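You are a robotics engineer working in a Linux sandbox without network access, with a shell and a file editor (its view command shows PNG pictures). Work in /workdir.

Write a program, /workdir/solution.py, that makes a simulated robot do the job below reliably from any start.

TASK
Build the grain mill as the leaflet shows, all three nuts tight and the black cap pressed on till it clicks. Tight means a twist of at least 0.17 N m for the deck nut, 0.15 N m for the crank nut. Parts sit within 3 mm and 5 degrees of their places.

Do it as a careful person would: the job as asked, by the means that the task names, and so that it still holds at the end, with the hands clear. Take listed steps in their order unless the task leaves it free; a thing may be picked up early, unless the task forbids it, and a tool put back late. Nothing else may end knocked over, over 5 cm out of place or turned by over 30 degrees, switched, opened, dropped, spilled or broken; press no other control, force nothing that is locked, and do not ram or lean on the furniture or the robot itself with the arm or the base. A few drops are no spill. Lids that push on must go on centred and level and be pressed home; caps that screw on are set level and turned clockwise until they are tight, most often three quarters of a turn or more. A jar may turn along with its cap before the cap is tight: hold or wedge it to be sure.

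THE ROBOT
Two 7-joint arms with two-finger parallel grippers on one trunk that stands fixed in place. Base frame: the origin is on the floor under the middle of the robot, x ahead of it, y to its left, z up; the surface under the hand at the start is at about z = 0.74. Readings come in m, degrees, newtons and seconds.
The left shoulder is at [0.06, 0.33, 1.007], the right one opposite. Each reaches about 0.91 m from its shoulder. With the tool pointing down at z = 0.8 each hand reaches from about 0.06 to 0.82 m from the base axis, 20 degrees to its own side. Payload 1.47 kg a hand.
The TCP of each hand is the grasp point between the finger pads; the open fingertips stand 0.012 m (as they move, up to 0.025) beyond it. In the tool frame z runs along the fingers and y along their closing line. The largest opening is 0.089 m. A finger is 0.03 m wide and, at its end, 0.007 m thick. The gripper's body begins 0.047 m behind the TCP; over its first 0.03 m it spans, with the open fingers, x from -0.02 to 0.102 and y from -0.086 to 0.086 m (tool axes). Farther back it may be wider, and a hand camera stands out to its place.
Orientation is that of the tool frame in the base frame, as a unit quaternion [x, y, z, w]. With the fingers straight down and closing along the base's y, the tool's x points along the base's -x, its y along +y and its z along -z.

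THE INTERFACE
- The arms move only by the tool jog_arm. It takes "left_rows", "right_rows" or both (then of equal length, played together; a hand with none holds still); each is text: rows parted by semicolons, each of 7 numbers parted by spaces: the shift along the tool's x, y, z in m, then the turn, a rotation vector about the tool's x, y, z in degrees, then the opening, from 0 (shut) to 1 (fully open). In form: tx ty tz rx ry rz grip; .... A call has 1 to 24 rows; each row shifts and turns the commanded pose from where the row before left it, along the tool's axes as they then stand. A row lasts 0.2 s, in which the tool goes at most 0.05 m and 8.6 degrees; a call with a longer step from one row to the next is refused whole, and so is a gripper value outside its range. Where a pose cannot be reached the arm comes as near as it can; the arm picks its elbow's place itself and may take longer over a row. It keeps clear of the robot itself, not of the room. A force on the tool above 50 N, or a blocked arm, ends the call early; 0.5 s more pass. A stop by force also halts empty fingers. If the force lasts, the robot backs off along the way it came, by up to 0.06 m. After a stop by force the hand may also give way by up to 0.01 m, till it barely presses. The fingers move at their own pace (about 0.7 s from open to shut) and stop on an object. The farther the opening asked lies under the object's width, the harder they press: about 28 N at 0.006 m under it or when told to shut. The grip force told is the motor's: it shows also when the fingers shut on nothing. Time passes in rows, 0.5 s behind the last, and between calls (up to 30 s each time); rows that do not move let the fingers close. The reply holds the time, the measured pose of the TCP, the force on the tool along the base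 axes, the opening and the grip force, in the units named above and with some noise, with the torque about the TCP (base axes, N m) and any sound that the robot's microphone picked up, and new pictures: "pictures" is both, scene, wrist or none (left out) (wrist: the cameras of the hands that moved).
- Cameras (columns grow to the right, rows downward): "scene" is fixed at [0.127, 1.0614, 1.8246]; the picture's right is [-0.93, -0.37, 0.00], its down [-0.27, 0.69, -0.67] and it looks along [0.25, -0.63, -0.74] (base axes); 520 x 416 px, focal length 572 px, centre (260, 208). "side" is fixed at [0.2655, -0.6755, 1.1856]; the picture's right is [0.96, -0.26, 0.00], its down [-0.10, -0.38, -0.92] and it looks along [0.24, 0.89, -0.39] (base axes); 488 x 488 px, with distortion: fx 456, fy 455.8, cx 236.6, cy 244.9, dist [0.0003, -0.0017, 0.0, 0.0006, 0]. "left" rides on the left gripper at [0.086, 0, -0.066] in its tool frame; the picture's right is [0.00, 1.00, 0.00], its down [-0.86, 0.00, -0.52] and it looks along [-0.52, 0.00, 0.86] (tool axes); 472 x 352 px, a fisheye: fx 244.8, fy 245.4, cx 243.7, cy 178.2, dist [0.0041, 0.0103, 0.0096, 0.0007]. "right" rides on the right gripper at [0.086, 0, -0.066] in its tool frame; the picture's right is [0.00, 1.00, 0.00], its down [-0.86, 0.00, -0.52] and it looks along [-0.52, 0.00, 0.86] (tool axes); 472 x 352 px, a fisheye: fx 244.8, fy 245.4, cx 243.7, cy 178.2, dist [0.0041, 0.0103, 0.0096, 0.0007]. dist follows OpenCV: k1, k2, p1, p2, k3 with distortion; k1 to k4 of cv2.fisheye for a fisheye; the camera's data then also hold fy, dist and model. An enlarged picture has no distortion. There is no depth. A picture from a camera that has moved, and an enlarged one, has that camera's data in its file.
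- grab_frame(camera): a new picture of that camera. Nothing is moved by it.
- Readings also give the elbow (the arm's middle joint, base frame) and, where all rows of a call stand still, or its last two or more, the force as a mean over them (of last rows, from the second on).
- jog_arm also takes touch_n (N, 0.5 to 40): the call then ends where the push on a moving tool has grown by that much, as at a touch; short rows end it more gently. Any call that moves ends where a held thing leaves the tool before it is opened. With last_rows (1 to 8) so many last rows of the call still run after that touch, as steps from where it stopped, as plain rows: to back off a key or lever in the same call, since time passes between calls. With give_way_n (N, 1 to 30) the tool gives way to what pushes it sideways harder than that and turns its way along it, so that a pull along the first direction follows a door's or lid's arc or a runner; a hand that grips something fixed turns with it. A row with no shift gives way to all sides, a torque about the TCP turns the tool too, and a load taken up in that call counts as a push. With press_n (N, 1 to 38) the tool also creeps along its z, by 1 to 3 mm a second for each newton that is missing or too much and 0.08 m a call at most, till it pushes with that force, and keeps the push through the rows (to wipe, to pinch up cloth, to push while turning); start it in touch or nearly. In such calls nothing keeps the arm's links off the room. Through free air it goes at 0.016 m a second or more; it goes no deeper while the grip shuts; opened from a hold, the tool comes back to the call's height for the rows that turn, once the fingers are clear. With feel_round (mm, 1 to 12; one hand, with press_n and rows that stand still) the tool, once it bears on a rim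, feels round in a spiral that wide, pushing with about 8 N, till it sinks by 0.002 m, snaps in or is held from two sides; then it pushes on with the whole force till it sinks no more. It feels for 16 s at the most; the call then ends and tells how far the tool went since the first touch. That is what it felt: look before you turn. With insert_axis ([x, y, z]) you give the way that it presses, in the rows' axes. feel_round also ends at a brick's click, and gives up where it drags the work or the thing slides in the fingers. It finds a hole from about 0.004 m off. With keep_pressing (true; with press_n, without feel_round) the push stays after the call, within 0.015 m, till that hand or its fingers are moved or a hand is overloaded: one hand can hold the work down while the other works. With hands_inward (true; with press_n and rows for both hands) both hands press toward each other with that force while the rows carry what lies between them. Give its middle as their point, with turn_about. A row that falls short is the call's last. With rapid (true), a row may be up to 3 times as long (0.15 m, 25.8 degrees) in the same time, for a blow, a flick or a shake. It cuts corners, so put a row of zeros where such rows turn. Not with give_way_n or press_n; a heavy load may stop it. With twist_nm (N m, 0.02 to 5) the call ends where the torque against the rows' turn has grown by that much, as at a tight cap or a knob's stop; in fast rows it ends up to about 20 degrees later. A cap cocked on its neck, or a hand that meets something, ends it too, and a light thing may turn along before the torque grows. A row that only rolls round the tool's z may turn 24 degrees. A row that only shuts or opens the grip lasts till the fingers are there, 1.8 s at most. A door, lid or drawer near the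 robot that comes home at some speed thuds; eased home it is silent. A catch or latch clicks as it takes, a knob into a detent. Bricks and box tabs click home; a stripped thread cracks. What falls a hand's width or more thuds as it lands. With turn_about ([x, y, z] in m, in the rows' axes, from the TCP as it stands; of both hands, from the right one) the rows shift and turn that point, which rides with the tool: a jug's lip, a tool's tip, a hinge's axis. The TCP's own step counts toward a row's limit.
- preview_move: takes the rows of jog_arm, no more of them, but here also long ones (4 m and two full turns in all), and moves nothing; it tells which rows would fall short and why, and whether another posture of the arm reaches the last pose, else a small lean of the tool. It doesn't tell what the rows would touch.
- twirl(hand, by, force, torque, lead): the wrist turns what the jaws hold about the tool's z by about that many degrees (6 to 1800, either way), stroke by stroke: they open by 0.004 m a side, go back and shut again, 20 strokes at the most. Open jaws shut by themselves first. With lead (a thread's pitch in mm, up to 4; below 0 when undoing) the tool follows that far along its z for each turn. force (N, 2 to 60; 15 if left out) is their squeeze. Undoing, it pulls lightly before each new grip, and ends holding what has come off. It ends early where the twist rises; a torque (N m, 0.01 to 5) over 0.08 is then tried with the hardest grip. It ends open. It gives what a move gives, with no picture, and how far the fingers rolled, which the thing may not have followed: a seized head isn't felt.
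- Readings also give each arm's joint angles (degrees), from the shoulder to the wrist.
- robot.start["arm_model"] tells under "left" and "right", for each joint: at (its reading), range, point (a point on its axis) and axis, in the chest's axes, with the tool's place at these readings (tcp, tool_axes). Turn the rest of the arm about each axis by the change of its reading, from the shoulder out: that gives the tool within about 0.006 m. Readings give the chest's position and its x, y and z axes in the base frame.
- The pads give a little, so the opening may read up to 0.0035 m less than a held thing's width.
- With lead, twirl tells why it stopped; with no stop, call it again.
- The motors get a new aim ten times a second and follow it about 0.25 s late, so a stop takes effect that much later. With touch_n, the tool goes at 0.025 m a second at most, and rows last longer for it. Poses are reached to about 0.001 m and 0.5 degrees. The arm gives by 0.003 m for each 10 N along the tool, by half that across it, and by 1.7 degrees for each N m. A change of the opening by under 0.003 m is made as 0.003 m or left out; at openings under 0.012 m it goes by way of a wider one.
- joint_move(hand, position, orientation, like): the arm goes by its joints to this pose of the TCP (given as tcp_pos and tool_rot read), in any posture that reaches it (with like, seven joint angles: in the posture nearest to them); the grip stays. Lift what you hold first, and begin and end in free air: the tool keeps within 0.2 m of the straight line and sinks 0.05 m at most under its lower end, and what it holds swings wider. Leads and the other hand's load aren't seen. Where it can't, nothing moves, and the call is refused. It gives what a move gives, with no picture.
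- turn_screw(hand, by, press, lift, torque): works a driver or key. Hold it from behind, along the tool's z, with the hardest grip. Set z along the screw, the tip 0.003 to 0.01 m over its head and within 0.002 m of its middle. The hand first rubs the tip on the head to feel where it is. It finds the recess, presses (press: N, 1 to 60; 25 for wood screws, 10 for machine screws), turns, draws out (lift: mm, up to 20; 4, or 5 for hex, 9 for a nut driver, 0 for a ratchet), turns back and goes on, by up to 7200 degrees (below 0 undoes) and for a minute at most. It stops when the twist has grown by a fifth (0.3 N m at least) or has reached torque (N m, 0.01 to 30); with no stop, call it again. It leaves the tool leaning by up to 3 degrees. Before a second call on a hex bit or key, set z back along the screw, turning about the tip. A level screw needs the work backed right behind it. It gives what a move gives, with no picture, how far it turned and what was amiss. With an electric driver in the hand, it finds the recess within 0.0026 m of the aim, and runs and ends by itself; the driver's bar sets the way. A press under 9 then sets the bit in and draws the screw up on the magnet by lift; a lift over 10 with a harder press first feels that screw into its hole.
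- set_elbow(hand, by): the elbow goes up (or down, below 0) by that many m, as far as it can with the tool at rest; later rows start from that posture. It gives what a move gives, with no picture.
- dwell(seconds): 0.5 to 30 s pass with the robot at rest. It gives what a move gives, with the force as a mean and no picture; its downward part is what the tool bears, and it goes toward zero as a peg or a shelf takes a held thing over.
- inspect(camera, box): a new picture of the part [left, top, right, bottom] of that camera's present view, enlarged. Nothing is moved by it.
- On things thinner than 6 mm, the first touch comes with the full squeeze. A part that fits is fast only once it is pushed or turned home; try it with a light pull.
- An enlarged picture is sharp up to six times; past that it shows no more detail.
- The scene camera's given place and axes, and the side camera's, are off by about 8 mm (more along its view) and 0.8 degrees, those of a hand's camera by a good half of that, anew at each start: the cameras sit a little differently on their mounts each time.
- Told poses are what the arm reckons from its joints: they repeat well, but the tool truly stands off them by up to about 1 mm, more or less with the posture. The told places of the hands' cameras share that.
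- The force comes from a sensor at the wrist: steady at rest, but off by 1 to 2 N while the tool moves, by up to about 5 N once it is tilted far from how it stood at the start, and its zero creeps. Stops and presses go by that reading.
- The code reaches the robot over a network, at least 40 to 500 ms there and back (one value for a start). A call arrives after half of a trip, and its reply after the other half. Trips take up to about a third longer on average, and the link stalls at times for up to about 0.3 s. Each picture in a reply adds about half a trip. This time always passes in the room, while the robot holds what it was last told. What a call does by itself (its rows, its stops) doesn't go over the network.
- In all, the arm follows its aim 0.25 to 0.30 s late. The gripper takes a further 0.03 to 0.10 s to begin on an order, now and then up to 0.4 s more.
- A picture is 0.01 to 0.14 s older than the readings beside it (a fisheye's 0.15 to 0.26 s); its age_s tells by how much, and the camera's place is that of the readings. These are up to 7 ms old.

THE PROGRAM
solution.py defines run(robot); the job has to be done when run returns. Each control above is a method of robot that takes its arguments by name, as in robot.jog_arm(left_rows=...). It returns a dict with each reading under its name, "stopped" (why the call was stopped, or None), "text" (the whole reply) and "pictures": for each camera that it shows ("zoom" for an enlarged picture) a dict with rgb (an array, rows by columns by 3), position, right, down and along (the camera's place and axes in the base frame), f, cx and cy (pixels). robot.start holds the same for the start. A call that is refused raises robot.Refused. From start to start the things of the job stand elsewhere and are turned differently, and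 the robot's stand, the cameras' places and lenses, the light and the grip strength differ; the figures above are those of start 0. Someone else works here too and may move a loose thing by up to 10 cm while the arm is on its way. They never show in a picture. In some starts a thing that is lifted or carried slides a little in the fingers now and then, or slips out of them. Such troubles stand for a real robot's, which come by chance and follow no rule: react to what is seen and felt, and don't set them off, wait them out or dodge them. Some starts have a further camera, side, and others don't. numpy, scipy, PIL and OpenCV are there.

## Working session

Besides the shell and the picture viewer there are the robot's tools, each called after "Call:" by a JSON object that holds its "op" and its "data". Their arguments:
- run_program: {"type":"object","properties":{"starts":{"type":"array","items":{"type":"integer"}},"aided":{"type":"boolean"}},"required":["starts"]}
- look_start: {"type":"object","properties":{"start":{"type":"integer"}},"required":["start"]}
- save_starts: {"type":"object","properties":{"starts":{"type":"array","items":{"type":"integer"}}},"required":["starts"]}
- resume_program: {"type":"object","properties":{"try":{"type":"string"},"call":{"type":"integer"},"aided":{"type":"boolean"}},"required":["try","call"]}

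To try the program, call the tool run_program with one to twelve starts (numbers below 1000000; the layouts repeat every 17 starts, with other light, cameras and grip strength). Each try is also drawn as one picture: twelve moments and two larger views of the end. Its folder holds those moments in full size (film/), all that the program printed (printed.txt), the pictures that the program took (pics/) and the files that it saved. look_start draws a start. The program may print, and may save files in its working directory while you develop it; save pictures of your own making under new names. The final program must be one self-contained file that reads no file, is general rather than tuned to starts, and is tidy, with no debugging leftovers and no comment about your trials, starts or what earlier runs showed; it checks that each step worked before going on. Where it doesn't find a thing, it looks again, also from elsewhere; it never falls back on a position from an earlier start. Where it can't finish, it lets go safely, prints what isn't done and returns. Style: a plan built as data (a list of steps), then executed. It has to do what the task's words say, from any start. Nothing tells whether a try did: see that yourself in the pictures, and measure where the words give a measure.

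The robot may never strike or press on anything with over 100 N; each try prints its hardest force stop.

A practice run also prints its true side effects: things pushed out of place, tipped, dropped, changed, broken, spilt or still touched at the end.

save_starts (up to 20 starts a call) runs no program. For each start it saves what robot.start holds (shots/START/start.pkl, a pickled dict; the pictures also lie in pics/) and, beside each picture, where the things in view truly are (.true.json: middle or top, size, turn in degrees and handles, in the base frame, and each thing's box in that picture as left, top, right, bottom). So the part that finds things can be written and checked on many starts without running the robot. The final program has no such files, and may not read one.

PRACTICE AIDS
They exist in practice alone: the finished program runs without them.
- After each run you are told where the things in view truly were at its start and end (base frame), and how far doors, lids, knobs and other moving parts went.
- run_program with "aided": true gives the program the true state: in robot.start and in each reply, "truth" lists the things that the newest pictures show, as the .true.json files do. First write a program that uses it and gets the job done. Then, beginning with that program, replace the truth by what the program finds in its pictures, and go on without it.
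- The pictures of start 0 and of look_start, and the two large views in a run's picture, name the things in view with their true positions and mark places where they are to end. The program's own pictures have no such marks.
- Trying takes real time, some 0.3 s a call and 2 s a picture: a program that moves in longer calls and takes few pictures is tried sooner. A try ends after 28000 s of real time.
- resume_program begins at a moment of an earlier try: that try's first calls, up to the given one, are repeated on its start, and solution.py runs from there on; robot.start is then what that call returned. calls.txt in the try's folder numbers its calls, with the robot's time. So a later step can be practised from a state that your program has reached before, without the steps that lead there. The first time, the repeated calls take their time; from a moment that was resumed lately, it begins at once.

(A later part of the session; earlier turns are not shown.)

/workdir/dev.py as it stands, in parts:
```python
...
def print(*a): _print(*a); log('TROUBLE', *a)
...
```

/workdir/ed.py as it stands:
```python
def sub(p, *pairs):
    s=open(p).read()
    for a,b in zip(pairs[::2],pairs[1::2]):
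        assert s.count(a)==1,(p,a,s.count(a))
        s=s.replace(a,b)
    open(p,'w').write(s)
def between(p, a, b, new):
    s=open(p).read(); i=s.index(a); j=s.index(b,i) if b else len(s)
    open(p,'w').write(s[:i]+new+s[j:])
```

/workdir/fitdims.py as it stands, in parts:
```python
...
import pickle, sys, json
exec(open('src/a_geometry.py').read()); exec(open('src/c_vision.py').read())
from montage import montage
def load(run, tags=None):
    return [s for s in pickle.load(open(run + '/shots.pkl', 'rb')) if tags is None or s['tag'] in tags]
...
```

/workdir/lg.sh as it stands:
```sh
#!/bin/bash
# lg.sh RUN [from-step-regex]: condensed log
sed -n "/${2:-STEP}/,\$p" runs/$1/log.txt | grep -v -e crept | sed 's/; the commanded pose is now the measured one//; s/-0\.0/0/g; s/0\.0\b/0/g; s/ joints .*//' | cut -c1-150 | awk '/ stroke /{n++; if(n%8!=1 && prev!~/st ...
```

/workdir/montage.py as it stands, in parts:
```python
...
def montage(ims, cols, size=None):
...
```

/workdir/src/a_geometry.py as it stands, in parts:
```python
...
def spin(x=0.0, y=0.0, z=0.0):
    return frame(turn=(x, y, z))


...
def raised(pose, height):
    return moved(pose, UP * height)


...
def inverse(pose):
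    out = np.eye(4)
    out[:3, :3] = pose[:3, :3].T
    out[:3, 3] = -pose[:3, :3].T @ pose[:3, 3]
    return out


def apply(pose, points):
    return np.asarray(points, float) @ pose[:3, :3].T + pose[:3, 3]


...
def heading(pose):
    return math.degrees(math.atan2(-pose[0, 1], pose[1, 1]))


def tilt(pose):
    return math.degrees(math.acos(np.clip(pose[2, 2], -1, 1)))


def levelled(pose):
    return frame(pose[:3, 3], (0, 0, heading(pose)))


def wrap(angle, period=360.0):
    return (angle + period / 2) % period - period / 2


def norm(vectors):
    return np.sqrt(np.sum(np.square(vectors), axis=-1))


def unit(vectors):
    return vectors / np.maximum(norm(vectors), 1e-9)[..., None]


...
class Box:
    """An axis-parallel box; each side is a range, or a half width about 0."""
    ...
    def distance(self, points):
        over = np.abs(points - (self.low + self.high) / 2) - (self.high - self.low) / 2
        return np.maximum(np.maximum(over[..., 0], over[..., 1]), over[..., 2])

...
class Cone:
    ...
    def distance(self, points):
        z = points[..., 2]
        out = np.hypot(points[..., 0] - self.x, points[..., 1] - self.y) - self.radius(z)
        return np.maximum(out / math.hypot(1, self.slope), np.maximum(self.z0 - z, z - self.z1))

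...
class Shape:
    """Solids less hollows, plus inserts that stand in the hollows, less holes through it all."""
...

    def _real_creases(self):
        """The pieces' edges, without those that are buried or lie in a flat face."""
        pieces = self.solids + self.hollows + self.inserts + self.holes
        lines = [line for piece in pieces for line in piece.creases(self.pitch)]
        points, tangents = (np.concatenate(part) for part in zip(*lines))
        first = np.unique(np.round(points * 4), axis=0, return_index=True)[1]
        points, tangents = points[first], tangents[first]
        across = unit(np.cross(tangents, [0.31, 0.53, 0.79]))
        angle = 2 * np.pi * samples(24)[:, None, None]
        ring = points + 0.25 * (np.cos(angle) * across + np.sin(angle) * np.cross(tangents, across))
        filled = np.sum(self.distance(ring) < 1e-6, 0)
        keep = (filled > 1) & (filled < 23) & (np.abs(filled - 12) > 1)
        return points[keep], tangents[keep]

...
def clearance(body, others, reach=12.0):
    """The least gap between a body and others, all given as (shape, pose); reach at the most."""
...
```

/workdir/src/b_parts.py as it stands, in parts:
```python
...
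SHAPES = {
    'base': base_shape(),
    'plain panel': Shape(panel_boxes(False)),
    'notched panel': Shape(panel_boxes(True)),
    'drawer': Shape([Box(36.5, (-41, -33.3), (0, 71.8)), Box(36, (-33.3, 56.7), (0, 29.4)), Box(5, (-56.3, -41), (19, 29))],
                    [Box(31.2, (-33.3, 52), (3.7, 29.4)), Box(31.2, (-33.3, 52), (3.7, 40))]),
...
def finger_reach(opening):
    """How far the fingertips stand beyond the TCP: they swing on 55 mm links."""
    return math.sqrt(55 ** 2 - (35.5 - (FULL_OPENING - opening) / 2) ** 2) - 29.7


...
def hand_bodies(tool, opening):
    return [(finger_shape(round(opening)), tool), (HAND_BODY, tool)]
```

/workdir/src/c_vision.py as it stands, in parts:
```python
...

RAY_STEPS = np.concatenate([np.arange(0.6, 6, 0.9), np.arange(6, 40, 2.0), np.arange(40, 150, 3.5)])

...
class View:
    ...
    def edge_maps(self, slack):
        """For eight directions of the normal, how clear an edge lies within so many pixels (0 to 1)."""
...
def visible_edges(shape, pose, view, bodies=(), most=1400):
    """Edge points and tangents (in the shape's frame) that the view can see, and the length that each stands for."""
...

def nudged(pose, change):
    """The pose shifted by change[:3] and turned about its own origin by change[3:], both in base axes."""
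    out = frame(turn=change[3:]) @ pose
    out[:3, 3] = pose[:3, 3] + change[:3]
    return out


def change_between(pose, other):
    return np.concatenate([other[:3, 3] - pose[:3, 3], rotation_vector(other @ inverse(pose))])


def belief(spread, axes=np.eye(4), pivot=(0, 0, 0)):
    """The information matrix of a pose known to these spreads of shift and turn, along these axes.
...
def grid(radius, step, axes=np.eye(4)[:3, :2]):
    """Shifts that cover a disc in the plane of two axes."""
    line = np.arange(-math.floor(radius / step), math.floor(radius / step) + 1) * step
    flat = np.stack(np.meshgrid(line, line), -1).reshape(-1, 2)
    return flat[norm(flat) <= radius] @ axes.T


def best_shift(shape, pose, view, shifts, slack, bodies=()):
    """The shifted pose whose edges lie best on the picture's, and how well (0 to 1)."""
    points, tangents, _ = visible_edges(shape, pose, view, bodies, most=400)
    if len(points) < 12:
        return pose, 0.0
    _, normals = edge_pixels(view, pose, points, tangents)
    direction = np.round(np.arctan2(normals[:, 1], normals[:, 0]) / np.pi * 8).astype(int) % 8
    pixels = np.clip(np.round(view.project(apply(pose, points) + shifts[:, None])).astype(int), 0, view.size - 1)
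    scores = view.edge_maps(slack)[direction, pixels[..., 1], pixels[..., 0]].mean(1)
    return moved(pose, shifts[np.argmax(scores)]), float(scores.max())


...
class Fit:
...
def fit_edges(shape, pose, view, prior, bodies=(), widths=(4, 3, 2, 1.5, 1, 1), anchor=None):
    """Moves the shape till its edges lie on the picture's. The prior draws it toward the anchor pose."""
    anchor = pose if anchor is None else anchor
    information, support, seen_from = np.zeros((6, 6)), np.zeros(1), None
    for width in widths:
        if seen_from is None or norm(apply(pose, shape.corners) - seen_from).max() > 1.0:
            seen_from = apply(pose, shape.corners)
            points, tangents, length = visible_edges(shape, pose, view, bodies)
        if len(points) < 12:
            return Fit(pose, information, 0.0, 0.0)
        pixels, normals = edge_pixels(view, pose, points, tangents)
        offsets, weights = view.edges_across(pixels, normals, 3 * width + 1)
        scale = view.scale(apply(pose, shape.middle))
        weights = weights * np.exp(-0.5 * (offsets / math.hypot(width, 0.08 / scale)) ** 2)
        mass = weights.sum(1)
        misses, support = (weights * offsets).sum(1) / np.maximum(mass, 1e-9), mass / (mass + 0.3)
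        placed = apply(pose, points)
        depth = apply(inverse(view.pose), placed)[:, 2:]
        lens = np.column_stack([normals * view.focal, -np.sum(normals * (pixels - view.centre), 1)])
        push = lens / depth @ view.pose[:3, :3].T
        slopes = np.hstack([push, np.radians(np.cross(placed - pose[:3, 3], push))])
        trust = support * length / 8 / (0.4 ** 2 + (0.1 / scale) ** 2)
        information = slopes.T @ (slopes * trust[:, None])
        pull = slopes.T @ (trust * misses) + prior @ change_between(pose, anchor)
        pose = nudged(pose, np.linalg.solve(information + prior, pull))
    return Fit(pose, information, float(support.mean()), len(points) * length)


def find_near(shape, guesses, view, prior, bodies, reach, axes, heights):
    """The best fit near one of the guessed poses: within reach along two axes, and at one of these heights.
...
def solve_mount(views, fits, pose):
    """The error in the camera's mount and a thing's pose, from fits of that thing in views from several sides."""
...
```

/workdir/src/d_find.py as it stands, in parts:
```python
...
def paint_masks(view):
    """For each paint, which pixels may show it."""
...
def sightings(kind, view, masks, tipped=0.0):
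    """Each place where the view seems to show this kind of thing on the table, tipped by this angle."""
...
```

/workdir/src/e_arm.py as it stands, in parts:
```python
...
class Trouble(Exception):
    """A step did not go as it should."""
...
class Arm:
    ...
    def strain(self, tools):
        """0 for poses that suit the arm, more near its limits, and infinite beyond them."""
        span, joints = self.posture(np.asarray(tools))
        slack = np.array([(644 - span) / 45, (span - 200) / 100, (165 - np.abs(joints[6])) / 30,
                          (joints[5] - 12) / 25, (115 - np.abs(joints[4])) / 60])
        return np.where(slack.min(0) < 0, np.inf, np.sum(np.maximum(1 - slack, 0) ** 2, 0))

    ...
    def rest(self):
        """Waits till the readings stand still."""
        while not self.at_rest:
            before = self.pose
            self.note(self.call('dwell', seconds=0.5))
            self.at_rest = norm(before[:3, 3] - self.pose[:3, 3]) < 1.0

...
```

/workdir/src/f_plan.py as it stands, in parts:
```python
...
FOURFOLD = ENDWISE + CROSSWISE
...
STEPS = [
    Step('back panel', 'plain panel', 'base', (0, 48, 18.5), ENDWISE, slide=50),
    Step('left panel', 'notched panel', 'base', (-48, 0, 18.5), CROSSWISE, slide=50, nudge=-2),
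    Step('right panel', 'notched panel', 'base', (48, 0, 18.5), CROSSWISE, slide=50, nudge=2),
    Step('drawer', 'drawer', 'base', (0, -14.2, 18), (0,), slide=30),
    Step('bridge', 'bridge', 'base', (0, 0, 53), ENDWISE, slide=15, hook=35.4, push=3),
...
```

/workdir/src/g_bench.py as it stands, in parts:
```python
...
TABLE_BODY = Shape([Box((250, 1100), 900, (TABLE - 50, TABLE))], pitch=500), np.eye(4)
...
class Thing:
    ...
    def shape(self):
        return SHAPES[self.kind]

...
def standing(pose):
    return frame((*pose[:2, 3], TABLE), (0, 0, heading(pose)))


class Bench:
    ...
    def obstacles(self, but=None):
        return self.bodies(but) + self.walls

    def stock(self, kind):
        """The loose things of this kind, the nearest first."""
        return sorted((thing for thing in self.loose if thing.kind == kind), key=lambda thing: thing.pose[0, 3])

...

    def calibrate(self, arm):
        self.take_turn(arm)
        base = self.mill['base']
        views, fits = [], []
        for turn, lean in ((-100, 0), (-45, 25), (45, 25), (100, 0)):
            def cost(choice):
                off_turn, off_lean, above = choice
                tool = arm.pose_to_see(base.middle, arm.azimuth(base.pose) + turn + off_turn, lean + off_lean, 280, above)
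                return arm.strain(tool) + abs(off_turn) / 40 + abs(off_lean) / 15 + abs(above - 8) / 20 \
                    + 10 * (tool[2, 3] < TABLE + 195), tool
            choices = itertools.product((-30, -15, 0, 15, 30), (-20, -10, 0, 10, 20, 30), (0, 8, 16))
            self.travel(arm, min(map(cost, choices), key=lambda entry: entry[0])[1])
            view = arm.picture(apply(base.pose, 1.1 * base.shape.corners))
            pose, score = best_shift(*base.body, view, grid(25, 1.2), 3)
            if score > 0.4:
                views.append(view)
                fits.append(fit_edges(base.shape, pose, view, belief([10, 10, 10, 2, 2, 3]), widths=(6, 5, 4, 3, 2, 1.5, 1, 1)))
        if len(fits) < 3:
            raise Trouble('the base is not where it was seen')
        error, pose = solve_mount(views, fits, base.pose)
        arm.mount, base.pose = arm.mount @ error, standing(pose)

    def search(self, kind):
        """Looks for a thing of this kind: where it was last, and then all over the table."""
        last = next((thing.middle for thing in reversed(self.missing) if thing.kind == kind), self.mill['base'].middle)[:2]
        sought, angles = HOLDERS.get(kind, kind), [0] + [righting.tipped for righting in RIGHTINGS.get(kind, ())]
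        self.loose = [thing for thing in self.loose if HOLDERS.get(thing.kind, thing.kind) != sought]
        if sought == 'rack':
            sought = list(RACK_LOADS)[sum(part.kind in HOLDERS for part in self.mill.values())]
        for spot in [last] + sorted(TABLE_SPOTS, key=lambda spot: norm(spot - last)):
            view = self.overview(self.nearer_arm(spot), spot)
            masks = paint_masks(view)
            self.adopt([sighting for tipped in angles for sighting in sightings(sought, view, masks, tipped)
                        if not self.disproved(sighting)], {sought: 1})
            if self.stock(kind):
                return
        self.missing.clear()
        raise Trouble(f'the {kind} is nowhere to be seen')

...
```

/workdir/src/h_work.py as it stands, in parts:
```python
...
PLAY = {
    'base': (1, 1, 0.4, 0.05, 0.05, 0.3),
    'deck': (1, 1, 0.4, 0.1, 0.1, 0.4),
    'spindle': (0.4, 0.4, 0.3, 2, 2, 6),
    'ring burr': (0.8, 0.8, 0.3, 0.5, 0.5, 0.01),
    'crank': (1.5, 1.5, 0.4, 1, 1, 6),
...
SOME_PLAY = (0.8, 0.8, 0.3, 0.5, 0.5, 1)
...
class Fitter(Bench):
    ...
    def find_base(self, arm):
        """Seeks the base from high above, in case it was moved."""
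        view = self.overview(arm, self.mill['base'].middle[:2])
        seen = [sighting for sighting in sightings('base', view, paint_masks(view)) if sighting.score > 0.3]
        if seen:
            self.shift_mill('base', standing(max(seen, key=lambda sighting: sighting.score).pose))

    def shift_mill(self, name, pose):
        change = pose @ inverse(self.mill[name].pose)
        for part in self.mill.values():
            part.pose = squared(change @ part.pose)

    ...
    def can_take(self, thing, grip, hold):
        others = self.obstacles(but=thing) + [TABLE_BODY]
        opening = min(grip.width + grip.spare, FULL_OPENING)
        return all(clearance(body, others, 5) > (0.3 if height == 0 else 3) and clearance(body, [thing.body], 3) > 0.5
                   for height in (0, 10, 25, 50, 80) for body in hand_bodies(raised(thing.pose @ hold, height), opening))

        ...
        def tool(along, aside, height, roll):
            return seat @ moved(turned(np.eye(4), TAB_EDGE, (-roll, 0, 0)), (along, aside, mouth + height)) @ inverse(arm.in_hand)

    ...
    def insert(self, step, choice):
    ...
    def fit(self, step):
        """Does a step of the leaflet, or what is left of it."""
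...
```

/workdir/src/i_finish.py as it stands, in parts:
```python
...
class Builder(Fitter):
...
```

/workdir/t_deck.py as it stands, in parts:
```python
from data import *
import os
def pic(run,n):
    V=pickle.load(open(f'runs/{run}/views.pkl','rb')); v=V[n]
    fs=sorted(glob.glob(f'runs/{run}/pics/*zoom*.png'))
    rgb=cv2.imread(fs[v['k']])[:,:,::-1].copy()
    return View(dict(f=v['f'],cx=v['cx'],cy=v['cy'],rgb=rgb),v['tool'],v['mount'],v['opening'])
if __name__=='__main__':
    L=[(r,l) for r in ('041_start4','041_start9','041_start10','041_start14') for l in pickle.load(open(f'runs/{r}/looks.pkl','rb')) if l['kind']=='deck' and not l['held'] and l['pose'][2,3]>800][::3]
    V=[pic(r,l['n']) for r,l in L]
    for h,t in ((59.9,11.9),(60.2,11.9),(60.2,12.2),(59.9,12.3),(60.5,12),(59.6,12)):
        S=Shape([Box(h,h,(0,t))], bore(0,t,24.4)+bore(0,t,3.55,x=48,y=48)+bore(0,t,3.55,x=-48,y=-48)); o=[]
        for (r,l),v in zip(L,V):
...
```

View /workdir/v/m.png

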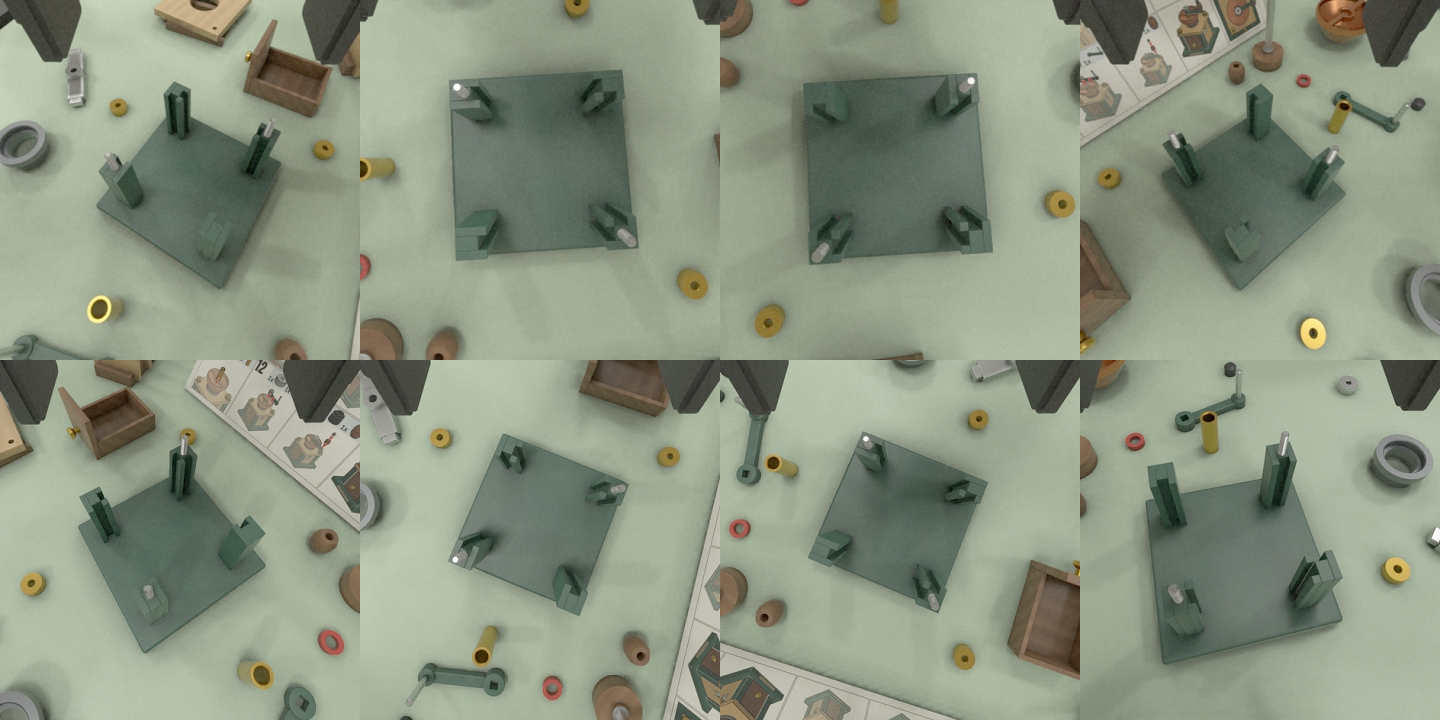

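```bash
cd /workdir && cp -r src src_042 && cat > /tmp/e.py <<'E'
import sys; sys.path.insert(0,'/workdir')
from ed import *
between('src/g_bench.py','''            pose, score = best_shift(*base.body''','''    def search(self''','''            pose, score = best_shift(*base.body, view, grid(25, 1.2), 3)
            if score > 0.4:
                views.append(view)
                for quarter, found in fits.items():
                    found.append(fit_edges(base.shape, pose @ spin(z=quarter), view, belief([10, 10, 10, 2, 2, 3]),
                                           widths=(6, 5, 4, 3, 2, 1.5, 1, 1)))
        if len(views) < 3:
            raise Trouble('the base is not where it was seen')
        quarter = max(fits, key=lambda quarter: sum(fit.support for fit in fits[quarter]))
        error, pose = solve_mount(views, fits[quarter], base.pose @ spin(z=quarter))
        arm.mount, base.pose = arm.mount @ error, standing(pose)

''')
sub('src/g_bench.py','''    def calibrate(self, arm):
''','''    def calibrate(self, arm):
        """Views the base from four sides, to learn how the camera sits and which way round the base stands."""
''','''        views, fits = [], []
''','''        views, fits = [], {quarter: [] for quarter in FOURFOLD}
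''')
sub('src/h_work.py','''            self.shift_mill('base', standing(max(seen, key=lambda sighting: sighting.score).pose))
''','''            pose = standing(max(seen, key=lambda sighting: sighting.score).pose)
            turn = heading(self.mill['base'].pose) - heading(pose)
            self.shift_mill('base', pose @ spin(z=turn - wrap(turn, 90)))
''')
sub('src/a_geometry.py','''    def _real_creases(self):''','''    def outward(self, points):
        """The direction out of the surface at these points of it."""
        steps = 0.2 * np.eye(3)
        return unit(self.distance(points[:, None] + steps) - self.distance(points[:, None] - steps))

    def _real_creases(self):''')
sub('src/c_vision.py','''def nudged(pose, change):''','''def directions_of(normals):
    """Which of eight directions each normal has, and weights that keep the commonest ones from outvoting the rest."""
    direction = np.round(np.arctan2(normals[:, 1], normals[:, 0]) / np.pi * 8).astype(int) % 8
    alike = np.mean((normals @ normals.T) ** 2 > 0.75, 1)
    return direction, 1 / np.maximum(alike, BAL)


def nudged(pose, change):''',
'''    direction = np.round(np.arctan2(normals[:, 1], normals[:, 0]) / np.pi * 8).astype(int) % 8
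    pixels = np.clip(''','''    direction, votes = directions_of(normals)
    pixels = np.clip(''',
'''    scores = view.edge_maps(slack)[direction, pixels[..., 1], pixels[..., 0]].mean(1)
''','''    scores = np.average(view.edge_maps(slack)[direction, pixels[..., 1], pixels[..., 0]], 1, votes)
''',
'''The prior draws it toward the anchor pose."""''','''The prior draws it toward the anchor pose.

    Light and blur make a thing look a little fatter or thinner all round; that is kept from telling on its pose."""''',
'''            points, tangents, length = visible_edges(shape, pose, view, bodies)
        if len(points) < 12:
            return Fit(pose, information, 0.0, 0.0)
''','''            points, tangents, length = visible_edges(shape, pose, view, bodies)
            outward = shape.outward(points)
        if len(points) < 12:
            return Fit(pose, information, 0.0, 0.0)
''',
'''        information = slopes.T @ (slopes * trust[:, None])
        pull = slopes.T @ (trust * misses) + prior @ change_between(pose, anchor)
''','''        swell = np.sum(push * (outward @ pose[:3, :3].T), 1)
        weighted = slopes.T * trust
        weighted -= np.outer(weighted @ swell, swell * trust) / (swell ** 2 @ trust + 1 / SWELL ** 2)
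        information = weighted @ slopes
        pull = weighted @ misses + prior @ change_between(pose, anchor)
''',
'''    return Fit(pose, information, float(support.mean()), len(points) * length)''','''    return Fit(pose, information, float(np.average(support, weights=directions_of(normals)[1])), len(points) * length)''',
'''RAY_STEPS =''','''SWELL, BAL = 0.15, 0.15
RAY_STEPS =''')
E
python /tmp/e.py; cat > t_pan.py <<'E'
# replay the panel looks
from t_deck import *
import builtins
for a in sys.argv[2:]: exec(a)
def hold(sh,pose,v,bodies,prior):
    pads=apply(v.tool,(0,0,finger_reach(v.opening)-6))
    slides=-np.arange(0,np.clip(apply(pose,sh.sparse)[:,2].max()-pads[2]+10,6,24),1.5)
    return find_near(sh,[pose],v,belief(prior,v.tool,pads-pose[:3,3]),bodies,1.8,v.tool[:3,[0,2]],slides)
PR=globals().get('PR',(1,.5,1,1,2,1)); Z=[];X=[];Sw=[]
for r in ['042_start%s'%n for n in sys.argv[1].split(',')]:
    L=[l for l in pickle.load(open(f'runs/{r}/looks.pkl','rb')) if 'panel' in l['kind']]; out=[]; est=None; cnt=0; first=None
    for l in L:
        if not l['held'] and l['pose'][2,3]>750: est=None; continue
        sh=SHAPES[l['kind']]; bodies=[(SHAPES[k],p) for k,p in l['bodies']]
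        if not l['held']:
            v=pic(r,l['n']); p=l['pose'].copy(); p[2,3]=746; p=levelled(p) 
            f=find_near(sh,[p],v,belief((8,8,.6,3,.2,3),levelled(p)),bodies,4,np.eye(3)[:,:2],(0,)); est=f.pose; old=l['fit']; cnt=0; z=est[2,3]-746
        elif est is not None and cnt<2:
            v=pic(r,l['n'])
            if cnt==0: ih=inverse(v.tool)@l['pose']@inverse(old)@est; ih0=ih; Z.append(z); out.append('| z%.1f'%z)
            f=hold(sh,v.tool@ih,v,bodies,PR); ih=inverse(v.tool)@f.pose; cnt+=1
            d=change_between(np.eye(4),inverse(ih0)@ih); out.append('(%.1f %.1f %.1f)'%(d[0],d[2],d[4])); X.append(d[0]); Sw.append(d[4])
    print(r[9:],*out,flush=True)
print('z %.2f %.2f x rms %.2f swing rms %.2f'%(np.mean(Z),np.std(Z),np.sqrt(np.mean(np.square(X))),np.sqrt(np.mean(np.square(Sw)))))
E
(python t_pan.py 0,1,2,5,8,11,12,13,14,15,16 "SWELL=1e-4;BAL=1" > a.txt & python t_pan.py 0,1,2,5,8,11,12,13,14,15,16 > b.txt; wait); cat a.txt b.txt
```

```text
0 | z0.1 (0.2 0.3 0.2) (0.2 0.1 0.1) | z0.4 (0.0 0.3 0.0) (-0.1 0.3 -0.1) | z0.0 (0.1 0.4 -0.1) (0.2 0.5 -0.4)
1 | z0.2 (0.1 0.1 -0.2) (-0.1 0.5 -0.1) | z0.3 (0.2 0.6 0.0) (0.1 0.7 0.1) | z-0.3 (0.5 0.0 -0.2) (0.0 0.5 0.1)
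2 | z-0.7 (0.2 0.4 0.1) (0.1 0.3 0.1) | z0.2 (-0.2 0.3 0.2) (-0.2 0.2 -0.1) | z0.0 (0.3 -0.1 0.3) (0.7 -0.1 -0.0)
5 | z0.3 (0.2 0.0 0.1) (0.3 -6.6 -0.0) | z0.1 (0.4 0.2 -0.0) (0.5 0.4 -0.2) | z0.3 (0.1 0.2 0.1) (0.4 0.5 -0.1)
8 | z-0.2 (-0.4 0.4 -0.1) (-0.3 0.3 -0.2) | z0.0 (-0.4 0.6 -0.0) (-0.6 -3.4 0.1) | z-0.2 (-0.4 -15.7 0.2) (-0.2 -16.0 0.3)
11 | z0.5 (0.6 0.2 -0.1) (0.6 0.2 -0.4) | z0.6 (0.0 -0.0 0.1) (0.2 0.2 -0.0) | z0.5 (-0.6 0.2 0.0) (-0.6 -6.7 -0.0)
12 | z-0.1 (0.2 0.4 0.1) (0.4 0.4 -0.2) | z0.1 (0.0 0.7 0.2) (0.1 1.5 0.5) | z0.3 (0.2 0.0 0.0) (0.5 0.2 -0.2)
13 | z-0.5 (0.4 0.6 -0.0) (0.9 1.2 -0.3) | z0.4 (-0.2 0.5 0.1) (0.0 0.5 -0.2) | z0.9 (0.1 -0.6 -0.1) (-0.1 -1.2 -0.1)
14 | z0.0 (-1.0 -0.2 0.5) (-0.5 0.1 0.1)
15 | z0.0 (0.1 0.1 -0.0) (0.2 0.3 -0.1) | z0.2 (0.4 0.1 -0.0) (0.6 0.3 -0.2) | z0.3 (0.4 0.3 -0.1) (0.5 0.3 -0.5)
16 | z0.0 (-0.8 -11.8 1.1) (-0.5 -11.7 0.8) | z0.4 (0.1 0.1 0.1) (0.5 -3.7 -0.3) | z0.4 (-0.1 -0.1 -0.0) (0.4 0.5 -0.5)
z 0.14 0.33 x rms 0.39 swing rms 0.26
0 | z0.1 (0.2 0.3 0.2) (0.2 0.1 0.1) | z0.4 (0.0 0.3 0.0) (-0.1 0.3 -0.1) | z0.0 (0.1 0.4 -0.1) (0.2 0.5 -0.4)
1 | z0.2 (0.1 0.1 -0.2) (-0.1 0.5 -0.1) | z0.3 (0.2 0.6 0.0) (0.1 0.7 0.1) | z-0.3 (0.5 0.0 -0.2) (0.0 0.5 0.1)
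2 | z-0.7 (0.2 0.4 0.1) (0.1 0.3 0.1) | z0.2 (-0.2 0.3 0.2) (-0.2 0.2 -0.1) | z0.0 (0.3 -0.1 0.3) (0.7 -0.1 -0.0)
5 | z0.3 (0.2 0.0 0.1) (0.3 -6.6 -0.0) | z0.1 (0.4 0.2 -0.0) (0.5 0.4 -0.2) | z0.3 (0.1 0.2 0.1) (0.4 0.5 -0.1)
8 | z-0.2 (-0.4 0.4 -0.1) (-0.3 0.3 -0.2) | z0.0 (-0.4 0.6 -0.0) (-0.6 -3.4 0.1) | z-0.2 (-0.4 -15.7 0.2) (-0.2 -16.0 0.3)
11 | z0.5 (0.6 0.2 -0.1) (0.6 0.2 -0.4) | z0.6 (0.0 -0.0 0.1) (0.2 0.2 -0.0) | z0.5 (-0.6 0.2 0.0) (-0.6 -6.7 -0.0)
12 | z-0.1 (0.2 0.4 0.1) (0.4 0.4 -0.2) | z0.1 (0.0 0.7 0.2) (0.1 1.5 0.5) | z0.3 (0.2 0.0 0.0) (0.5 0.2 -0.2)
13 | z-0.5 (0.4 0.6 -0.0) (0.9 1.2 -0.3) | z0.4 (-0.2 0.5 0.1) (0.0 0.5 -0.2) | z0.9 (0.1 -0.6 -0.1) (-0.1 -1.2 -0.1)
14 | z0.0 (-1.0 -0.2 0.5) (-0.5 0.1 0.1)
15 | z0.0 (0.1 0.1 -0.0) (0.2 0.3 -0.1) | z0.2 (0.4 0.1 -0.0) (0.6 0.3 -0.2) | z0.3 (0.4 0.3 -0.1) (0.5 0.3 -0.5)
16 | z0.0 (-0.8 -11.8 1.1) (-0.5 -11.7 0.8) | z0.4 (0.1 0.1 0.1) (0.5 -3.7 -0.3) | z0.4 (-0.1 -0.1 -0.0) (0.4 0.5 -0.5)
z 0.14 0.33 x rms 0.39 swing rms 0.26
```

```bash
cd /workdir && cat > t_reg.py <<'E'
from t_deck import *
import collections, data
for a in sys.argv[2:]: exec(a,vars(data))
R=collections.defaultdict(list)
for r in ['042_start%s'%n for n in sys.argv[1].split(',')]:
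    for l in pickle.load(open(f'runs/{r}/looks.pkl','rb')):
        sh=SHAPES[l['kind']]; bodies=[(SHAPES[k],p) for k,p in l['bodies']]; v=pic(r,l['n'])
        if l['held']:
            pads=apply(v.tool,(0,0,finger_reach(v.opening)-6)); pr=belief((1,.5,1,1,2,1),v.tool,pads-l['pose'][:3,3]); tag='*'; ax=v.tool[:3,[0,2]]
        elif l['pose'][2,3]<750 and l['kind']!='base': pr=belief({'deck': (8, 8, 8, 6, 6, 5), 'spindle': (4, 4, 0.5, 2, 2, 8)}.get(l['kind'], (8, 8, 0.6, 0.1, 0.1, 8)),levelled(l['pose'])); tag=' t'; ax=np.eye(3)[:,:2]
        else: pr=belief(PLAY.get(l['kind'],SOME_PLAY)); tag=' m'; ax=np.eye(3)[:,:2]
        if norm((l['fit']-l['pose'])[:3,3])>3: continue
        f=fit_edges(sh,l['fit'],v,pr,bodies,(2,2,1.5,1,1),l['pose'])
        R[l['kind']+tag].append([f.support,*np.abs(change_between(l['fit'],f.pose))[:3],(f.pose-l['pose'])[2,3]])
for k,a in sorted(R.items()):
    a=np.array(a); print('%-16s n%3d sup %.2f %.2f dxy %.2f dz %.2f  z-prior %.2f'%(k,len(a),a[:,0].min(),a[:,0].mean(),a[:,1:3].max(),a[:,3].max(),a[:,4].mean()))
E
(timeout 560 python t_reg.py 12,13,2 "SWELL=1e-4;BAL=1" > a.txt & timeout 560 python t_reg.py 12,13,2 > b.txt; wait); paste a.txt <(cut -c22- b.txt)
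```

```text
base m           n 54 sup 0.54 0.63 dxy 0.03 dz 0.11  z-prior 0.07	 sup 0.53 0.62 dxy 0.37 dz 0.74  z-prior 0.12
bridge m         n  6 sup 0.56 0.61 dxy 0.16 dz 0.23  z-prior 0.40	 sup 0.51 0.57 dxy 0.41 dz 0.75  z-prior -0.08
bridge t         n  6 sup 0.55 0.59 dxy 0.10 dz 0.15  z-prior 0.41	 sup 0.50 0.57 dxy 0.27 dz 0.67  z-prior 0.36
bridge*          n  6 sup 0.51 0.57 dxy 0.18 dz 0.07  z-prior 0.22	 sup 0.53 0.58 dxy 0.25 dz 0.54  z-prior 0.10
cap m            n  8 sup 0.61 0.67 dxy 0.22 dz 0.11  z-prior 0.19	 sup 0.56 0.66 dxy 0.20 dz 0.37  z-prior 0.03
cap t            n  6 sup 0.64 0.69 dxy 0.03 dz 0.05  z-prior -0.06	 sup 0.65 0.70 dxy 0.13 dz 0.26  z-prior 0.04
cap*             n  6 sup 0.59 0.62 dxy 0.17 dz 0.13  z-prior 0.20	 sup 0.59 0.61 dxy 0.10 dz 0.08  z-prior 0.16
cone burr m      n  3 sup 0.68 0.69 dxy 0.02 dz 0.03  z-prior -0.24	 sup 0.67 0.70 dxy 0.10 dz 0.18  z-prior -0.17
cone burr t      n  6 sup 0.61 0.68 dxy 0.05 dz 0.09  z-prior 0.10	 sup 0.65 0.69 dxy 0.16 dz 0.37  z-prior -0.08
cone burr*       n  6 sup 0.67 0.68 dxy 0.01 dz 0.01  z-prior 0.10	 sup 0.68 0.70 dxy 0.31 dz 0.34  z-prior -0.10
crank grip m     n  3 sup 0.61 0.63 dxy 0.03 dz 0.00  z-prior -0.29	 sup 0.56 0.60 dxy 0.28 dz 0.46  z-prior -0.09
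crank grip t     n  6 sup 0.61 0.63 dxy 0.06 dz 0.08  z-prior 0.24	 sup 0.60 0.63 dxy 0.21 dz 0.26  z-prior 0.09
crank grip*      n  6 sup 0.63 0.64 dxy 0.06 dz 0.04  z-prior 0.34	 sup 0.63 0.64 dxy 0.23 dz 0.26  z-prior 0.15
crank m          n 19 sup 0.58 0.63 dxy 0.37 dz 0.38  z-prior -0.27	 sup 0.57 0.63 dxy 0.39 dz 0.57  z-prior -0.37
crank nut m      n  9 sup 0.58 0.62 dxy 0.02 dz 0.04  z-prior -0.26	 sup 0.58 0.61 dxy 0.21 dz 0.27  z-prior -0.16
crank nut t      n  6 sup 0.57 0.61 dxy 0.05 dz 0.08  z-prior 0.17	 sup 0.56 0.60 dxy 0.26 dz 0.51  z-prior -0.02
crank nut*       n  6 sup 0.56 0.61 dxy 0.03 dz 0.01  z-prior 0.07	 sup 0.55 0.61 dxy 0.18 dz 0.18  z-prior -0.01
crank t          n  6 sup 0.65 0.68 dxy 0.01 dz 0.01  z-prior -0.24	 sup 0.63 0.66 dxy 0.26 dz 0.39  z-prior -0.53
crank*           n  6 sup 0.59 0.62 dxy 0.02 dz 0.01  z-prior 0.13	 sup 0.56 0.60 dxy 0.43 dz 0.36  z-prior -0.12
deck m           n 84 sup 0.56 0.69 dxy 0.21 dz 0.12  z-prior 0.19	 sup 0.52 0.69 dxy 0.55 dz 0.56  z-prior 0.12
deck nut m       n 12 sup 0.60 0.63 dxy 0.03 dz 0.05  z-prior -0.04	 sup 0.60 0.62 dxy 0.15 dz 0.20  z-prior -0.08
deck nut t       n 12 sup 0.61 0.64 dxy 0.05 dz 0.10  z-prior 0.20	 sup 0.61 0.64 dxy 0.19 dz 0.46  z-prior -0.06
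deck nut*        n 12 sup 0.60 0.63 dxy 0.05 dz 0.08  z-prior -0.07	 sup 0.60 0.63 dxy 0.17 dz 0.34  z-prior -0.17
deck t           n  7 sup 0.70 0.72 dxy 0.00 dz 0.00  z-prior 0.44	 sup 0.68 0.71 dxy 0.05 dz 0.15  z-prior 0.54
deck*            n  8 sup 0.71 0.73 dxy 0.02 dz 0.02  z-prior 0.00	 sup 0.72 0.73 dxy 0.08 dz 0.17  z-prior 0.12
drawer m         n  3 sup 0.55 0.58 dxy 0.05 dz 0.04  z-prior -0.10	 sup 0.53 0.57 dxy 0.10 dz 0.24  z-prior -0.29
drawer t         n  6 sup 0.65 0.67 dxy 0.01 dz 0.01  z-prior -0.26	 sup 0.64 0.66 dxy 0.10 dz 0.17  z-prior -0.19
drawer*          n  6 sup 0.58 0.62 dxy 0.01 dz 0.01  z-prior 0.01	 sup 0.57 0.62 dxy 0.10 dz 0.13  z-prior 0.02
gap ring m       n  3 sup 0.66 0.70 dxy 0.00 dz 0.00  z-prior -0.01	 sup 0.65 0.70 dxy 0.01 dz 0.02  z-prior 0.00
gap ring t       n  6 sup 0.71 0.73 dxy 0.00 dz 0.01  z-prior 0.25	 sup 0.71 0.73 dxy 0.01 dz 0.05  z-prior 0.22
gap ring*        n  6 sup 0.68 0.70 dxy 0.05 dz 0.13  z-prior -0.04	 sup 0.69 0.70 dxy 0.07 dz 0.18  z-prior -0.04
hopper m         n  6 sup 0.66 0.69 dxy 0.19 dz 0.01  z-prior -0.04	 sup 0.66 0.69 dxy 0.19 dz 0.07  z-prior -0.08
hopper t         n  6 sup 0.66 0.68 dxy 0.00 dz 0.00  z-prior 0.34	 sup 0.65 0.69 dxy 0.02 dz 0.04  z-prior 0.36
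hopper*          n  6 sup 0.64 0.68 dxy 0.01 dz 0.00  z-prior -0.02	 sup 0.64 0.68 dxy 0.03 dz 0.09  z-prior 0.00
notched panel m  n  6 sup 0.67 0.71 dxy 0.11 dz 0.27  z-prior -0.13	 sup 0.66 0.70 dxy 0.36 dz 0.62  z-prior -0.18
notched panel t  n 12 sup 0.58 0.70 dxy 0.25 dz 0.14  z-prior 0.44	 sup 0.58 0.67 dxy 0.48 dz 0.92  z-prior 0.24
notched panel*   n 12 sup 0.60 0.66 dxy 0.15 dz 0.06  z-prior 0.09	 sup 0.63 0.65 dxy 0.63 dz 0.53  z-prior -0.17
plain panel m    n  3 sup 0.68 0.72 dxy 1.55 dz 0.02  z-prior 0.15	 sup 0.70 0.72 dxy 1.61 dz 0.23  z-prior -0.03
plain panel t    n  6 sup 0.62 0.70 dxy 0.51 dz 0.28  z-prior 0.28	 sup 0.60 0.66 dxy 1.88 dz 1.14  z-prior -0.25
plain panel*     n  6 sup 0.67 0.68 dxy 0.04 dz 0.03  z-prior 0.03	 sup 0.65 0.68 dxy 0.25 dz 0.31  z-prior -0.09
ring burr m      n  6 sup 0.65 0.67 dxy 0.01 dz 0.02  z-prior 0.05	 sup 0.65 0.67 dxy 0.02 dz 0.04  z-prior 0.04
ring burr t      n  6 sup 0.64 0.66 dxy 0.00 dz 0.01  z-prior 0.17	 sup 0.64 0.66 dxy 0.03 dz 0.04  z-prior 0.16
ring burr*       n  6 sup 0.62 0.66 dxy 0.01 dz 0.01  z-prior -0.07	 sup 0.62 0.66 dxy 0.04 dz 0.04  z-prior -0.07
sleeve m         n  3 sup 0.62 0.66 dxy 0.10 dz 0.03  z-prior -0.06	 sup 0.62 0.66 dxy 0.09 dz 0.03  z-prior -0.06
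sleeve t         n  6 sup 0.68 0.72 dxy 0.04 dz 0.12  z-prior 0.38	 sup 0.71 0.72 dxy 0.06 dz 0.11  z-prior 0.39
sleeve*          n  6 sup 0.64 0.68 dxy 0.05 dz 0.12  z-prior 0.10	 sup 0.68 0.70 dxy 0.15 dz 0.24  z-prior 0.11
spindle m        n 18 sup 0.53 0.60 dxy 0.44 dz 0.05  z-prior 0.10	 sup 0.43 0.57 dxy 0.57 dz 0.25  z-prior 0.00
spindle t        n  6 sup 0.63 0.66 dxy 0.02 dz 0.07  z-prior 0.30	 sup 0.55 0.60 dxy 0.25 dz 0.48  z-prior 0.00
spindle*         n  6 sup 0.56 0.59 dxy 0.06 dz 0.25  z-prior -0.02	 sup 0.53 0.55 dxy 0.27 dz 0.54  z-prior 0.19
```

```bash
cd /workdir && cat > t_state.py <<'E'
from t_deck import *
class FR: pass
def bench_at(run,k):
    d=pickle.load(open(f'runs/{run}/state_{k}.pkl','rb')); b=Builder.__new__(Builder); b.arms=[]
    for v in d['arms']:
        a=Arm.__new__(Arm); vars(a).update(v); b.arms.append(a)
    b.loose=[Thing(*t) for t in d['loose']]; b.mill={n:Thing(*t) for n,t in d['mill'].items()}; b.missing=[]; b.landmark='deck' if 'deck' in b.mill else 'base'
    b.walls=[(Shape([Box(*zip(lo,hi))],pitch=12),p) for lo,hi,p in d['walls']]
    return b
E
cat > t_x.py <<'E'
from t_state import *
for run,k in (('042_start1',8),('042_start11',7)):
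    b=bench_at(run,k); st=STEPS[k]; th=b.stock(st.kind)[0]; print(run,th.pose[:3,3],heading(th.pose),tilt(th.pose))
    print([(t.kind,int(norm((t.pose-th.pose)[:2,3]))) for t in b.loose+[b.mill['base']] if norm((t.pose-th.pose)[:2,3])<190])
    for g in th.grips:
        for be in g.bearings:
            for lean in g.leans[:3]:
                h=g.tool(be,lean); op=min(g.width+g.spare,89); names=[t.kind for t in (*b.loose,*b.mill.values()) if t is not th]+['wall']*len(b.walls)+['table']
                oth=b.obstacles(but=th)+[TABLE_BODY]
                cl=min((clearance(body,[o],5),nm,hh) for hh in (0,10,25) for body in hand_bodies(raised(th.pose@h,hh),op) for o,nm in zip(oth,names))
                print(g.at,be,lean,'take',b.can_take(th,g,h),'%.1f %s %d'%cl,'self %.1f'%min(clearance(body,[th.body],3) for body in hand_bodies(th.pose@h,op)),[float('%.1f'%a.strain(th.pose@h)) for a in b.arms])
E
python t_x.py; ./lg.sh 042_start1 "STEP 8" | head -8
```

```text
042_start1 [392.92 247.6  737.67] -177.69488334030956 1.2964158004489348
[('deck', 0), ('sleeve', 179)]
(0, -40.5) 0 0 take False -0.2 table 0 self 1.5 [inf, 0.3]
(0, -40.5) 0 10 take False -0.1 table 0 self -2.7 [inf, inf]
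(0, -40.5) 0 20 take False -0.1 table 0 self -0.6 [inf, inf]
(0, -40.5) 180 0 take False -0.2 table 0 self 1.5 [0.4, 0.3]
(0, -40.5) 180 10 take False 0.2 table 0 self -2.7 [inf, 0.0]
(0, -40.5) 180 20 take False 0.1 table 0 self -0.6 [inf, 0.0]
(0, 40.5) 0 0 take False -1.5 table 0 self 1.5 [0.8, 0.0]
(0, 40.5) 0 10 take False -1.4 table 0 self -2.7 [0.9, 0.0]
(0, 40.5) 0 20 take False -1.4 table 0 self -0.6 [inf, 0.1]
(0, 40.5) 180 0 take False -1.5 table 0 self 1.5 [0.3, 0.0]
(0, 40.5) 180 10 take False -1.1 table 0 self -2.7 [1.2, 0.0]
(0, 40.5) 180 20 take False -1.2 table 0 self -0.6 [inf, 0.0]
(-40.5, 0) 90 0 take False -1.5 table 0 self 1.5 [0.2, 0.2]
(-40.5, 0) 90 10 take False -1.1 table 0 self -2.7 [0.2, inf]
(-40.5, 0) 90 20 take False -1.2 table 0 self -0.6 [0.1, inf]
(-40.5, 0) 270 0 take False -1.5 table 0 self 1.5 [0.2, 0.1]
(-40.5, 0) 270 10 take False -1.4 table 0 self -2.7 [0.0, 0.0]
(-40.5, 0) 270 20 take False -1.4 table 0 self -0.6 [0.0, 0.0]
(40.5, 0) 90 0 take False -0.2 table 0 self 1.5 [0.8, 0.2]
(40.5, 0) 90 10 take False 0.2 table 0 self -2.7 [0.9, 0.4]
(40.5, 0) 90 20 take False 0.1 table 0 self -0.7 [0.6, inf]
(40.5, 0) 270 0 take False -0.2 table 0 self 1.5 [0.8, 0.0]
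(40.5, 0) 270 10 take False -0.1 table 0 self -2.7 [0.3, 0.0]
(40.5, 0) 270 20 take False -0.1 table 0 self -0.7 [0.1, 0.3]
042_start11 [ 835.47 -188.28  739.69] 5.986673387831506 0.04076874986469055
[('crank grip', 175), ('cone burr', 0)]
(0, 0) 0 0 take False 2.0 wall 25 self 3.0 [inf, inf]
(0, 0) 180 0 take False 2.0 wall 25 self 3.0 [inf, inf]
(0, 0) 90 0 take False -8.1 wall 0 self 3.0 [inf, inf]
(0, 0) 270 0 take True 5.0 base 0 self 3.0 [inf, inf]
STEP 8 deck #312 cpu 55
RELAY deck
TROUBLE fit the deck: no hand can take the deck to its place
RELAY deck
TROUBLE fit the deck: no hand can take the deck to its place
RELAY deck
TROUBLE fit the deck: no hand can take the deck to its place
RELAY deck
```

```bash
cd /workdir && cat > t_x.py <<'E'
from t_state import *
r='042_start11'; V=pickle.load(open(f'runs/{r}/views.pkl','rb')); ns=sorted(V); b=bench_at(r,0)
print([(t.kind,t.pose[:2,3].round().tolist()) for t in b.loose if t.kind in('cone burr','ring burr','drawer')])
ims=[]
for i,k in enumerate(ns[:8]):
    v=pic(r,k); v.pose=v.tool@b.arms[i//4].mount; m=paint_masks(v)
    print(k,[(s.pose[:2,3].round().tolist(),round(float(s.score),2)) for s in sightings('cone burr',v,m) if s.score>.1])
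    if i in (3,5,6):
        im=bgr(v.rgb)[::-1,::-1].copy(); ims.append(im); im=im.copy(); im[m['iron'][::-1,::-1]]=(0,0,255); ims.append(im)
cv2.imwrite('v/m.png',montage(ims[:4],4,(400,400)))
print([(s.low,s.high,p[:3,3]) for s,p in b.walls])
E
python t_x.py; grep -e SEARCH -e TROUBLE -e STEP runs/042_start11/log.txt | head -14
```

```text
[('ring burr', [474.0, 38.0]), ('drawer', [623.0, 273.0]), ('cone burr', [835.0, -188.0])]
5 [([493.0, 340.0], 0.29), ([494.0, 340.0], 0.26)]
9 []
13 [([626.0, 423.0], 0.1), ([626.0, 423.0], 0.1), ([572.0, 46.0], 0.17), ([571.0, 44.0], 0.18)]
17 [([490.0, 194.0], 0.73), ([490.0, 194.0], 0.74), ([489.0, 328.0], 0.27), ([487.0, 328.0], 0.25), ([411.0, 248.0], 0.39), ([418.0, 248.0], 0.37)]
21 [([656.0, -482.0], 0.18), ([661.0, -474.0], 0.16), ([578.0, -483.0], 0.2), ([531.0, -148.0], 0.14), ([530.0, -148.0], 0.14), ([496.0, -485.0], 0.2), ([512.0, -482.0], 0.25), ([491.0, -556.0], 0.38), ([491.0, -555.0], 0.38), ([241.0, -139.0], 0.2), ([257.0, -149.0], 0.26)]
25 [([827.0, -189.0], 0.38), ([828.0, -190.0], 0.37), ([668.0, -485.0], 0.17), ([682.0, -480.0], 0.2), ([596.0, -482.0], 0.22), ([574.0, -481.0], 0.18), ([530.0, -183.0], 0.37), ([530.0, -183.0], 0.34), ([518.0, -475.0], 0.21), ([510.0, -473.0], 0.23)]
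29 [([835.0, -188.0], 0.42), ([835.0, -188.0], 0.45), ([624.0, 20.0], 0.13), ([625.0, 20.0], 0.12)]
32 [([659.0, 41.0], 0.12), ([659.0, 40.0], 0.12), ([254.0, 142.0], 0.27), ([254.0, 142.0], 0.27)]
[(array([  0.  , 236.07,   0.  ]), array([ 60. , 327.9, 290. ]), array([775.45,   0.  , 740.  ])), (array([  0.  , -50.18,   0.  ]), array([ 60.  , 334.95, 290.  ]), array([776.59,   0.  , 740.  ])), (array([   0. , -632.1,    0. ]), array([  60.  , -385.77,  290.  ]), array([772.63,   0.  , 740.  ])), (array([   0. , -110.6,    0. ]), array([ 60.  , 166.13, 290.  ]), array([787.06,   0.  , 740.  ]))]
STEP -2 find the parts #0 cpu 1
STEP -1 move the parts  #58 cpu 23
STEP 0 back panel #58 cpu 24
STEP 1 left panel #89 cpu 27
STEP 2 right panel #151 cpu 31
STEP 3 drawer #180 cpu 34
TROUBLE fit the drawer: the drawer is no longer where it was
SEARCH drawer
STEP 4 bridge #219 cpu 39
STEP 5 spindle #249 cpu 42
STEP 6 gap ring #279 cpu 45
STEP 7 cone burr #310 cpu 55
TROUBLE fit the cone burr: no hand can take the cone burr to its place
TROUBLE fit the cone burr: no hand can take the cone burr to its place
```

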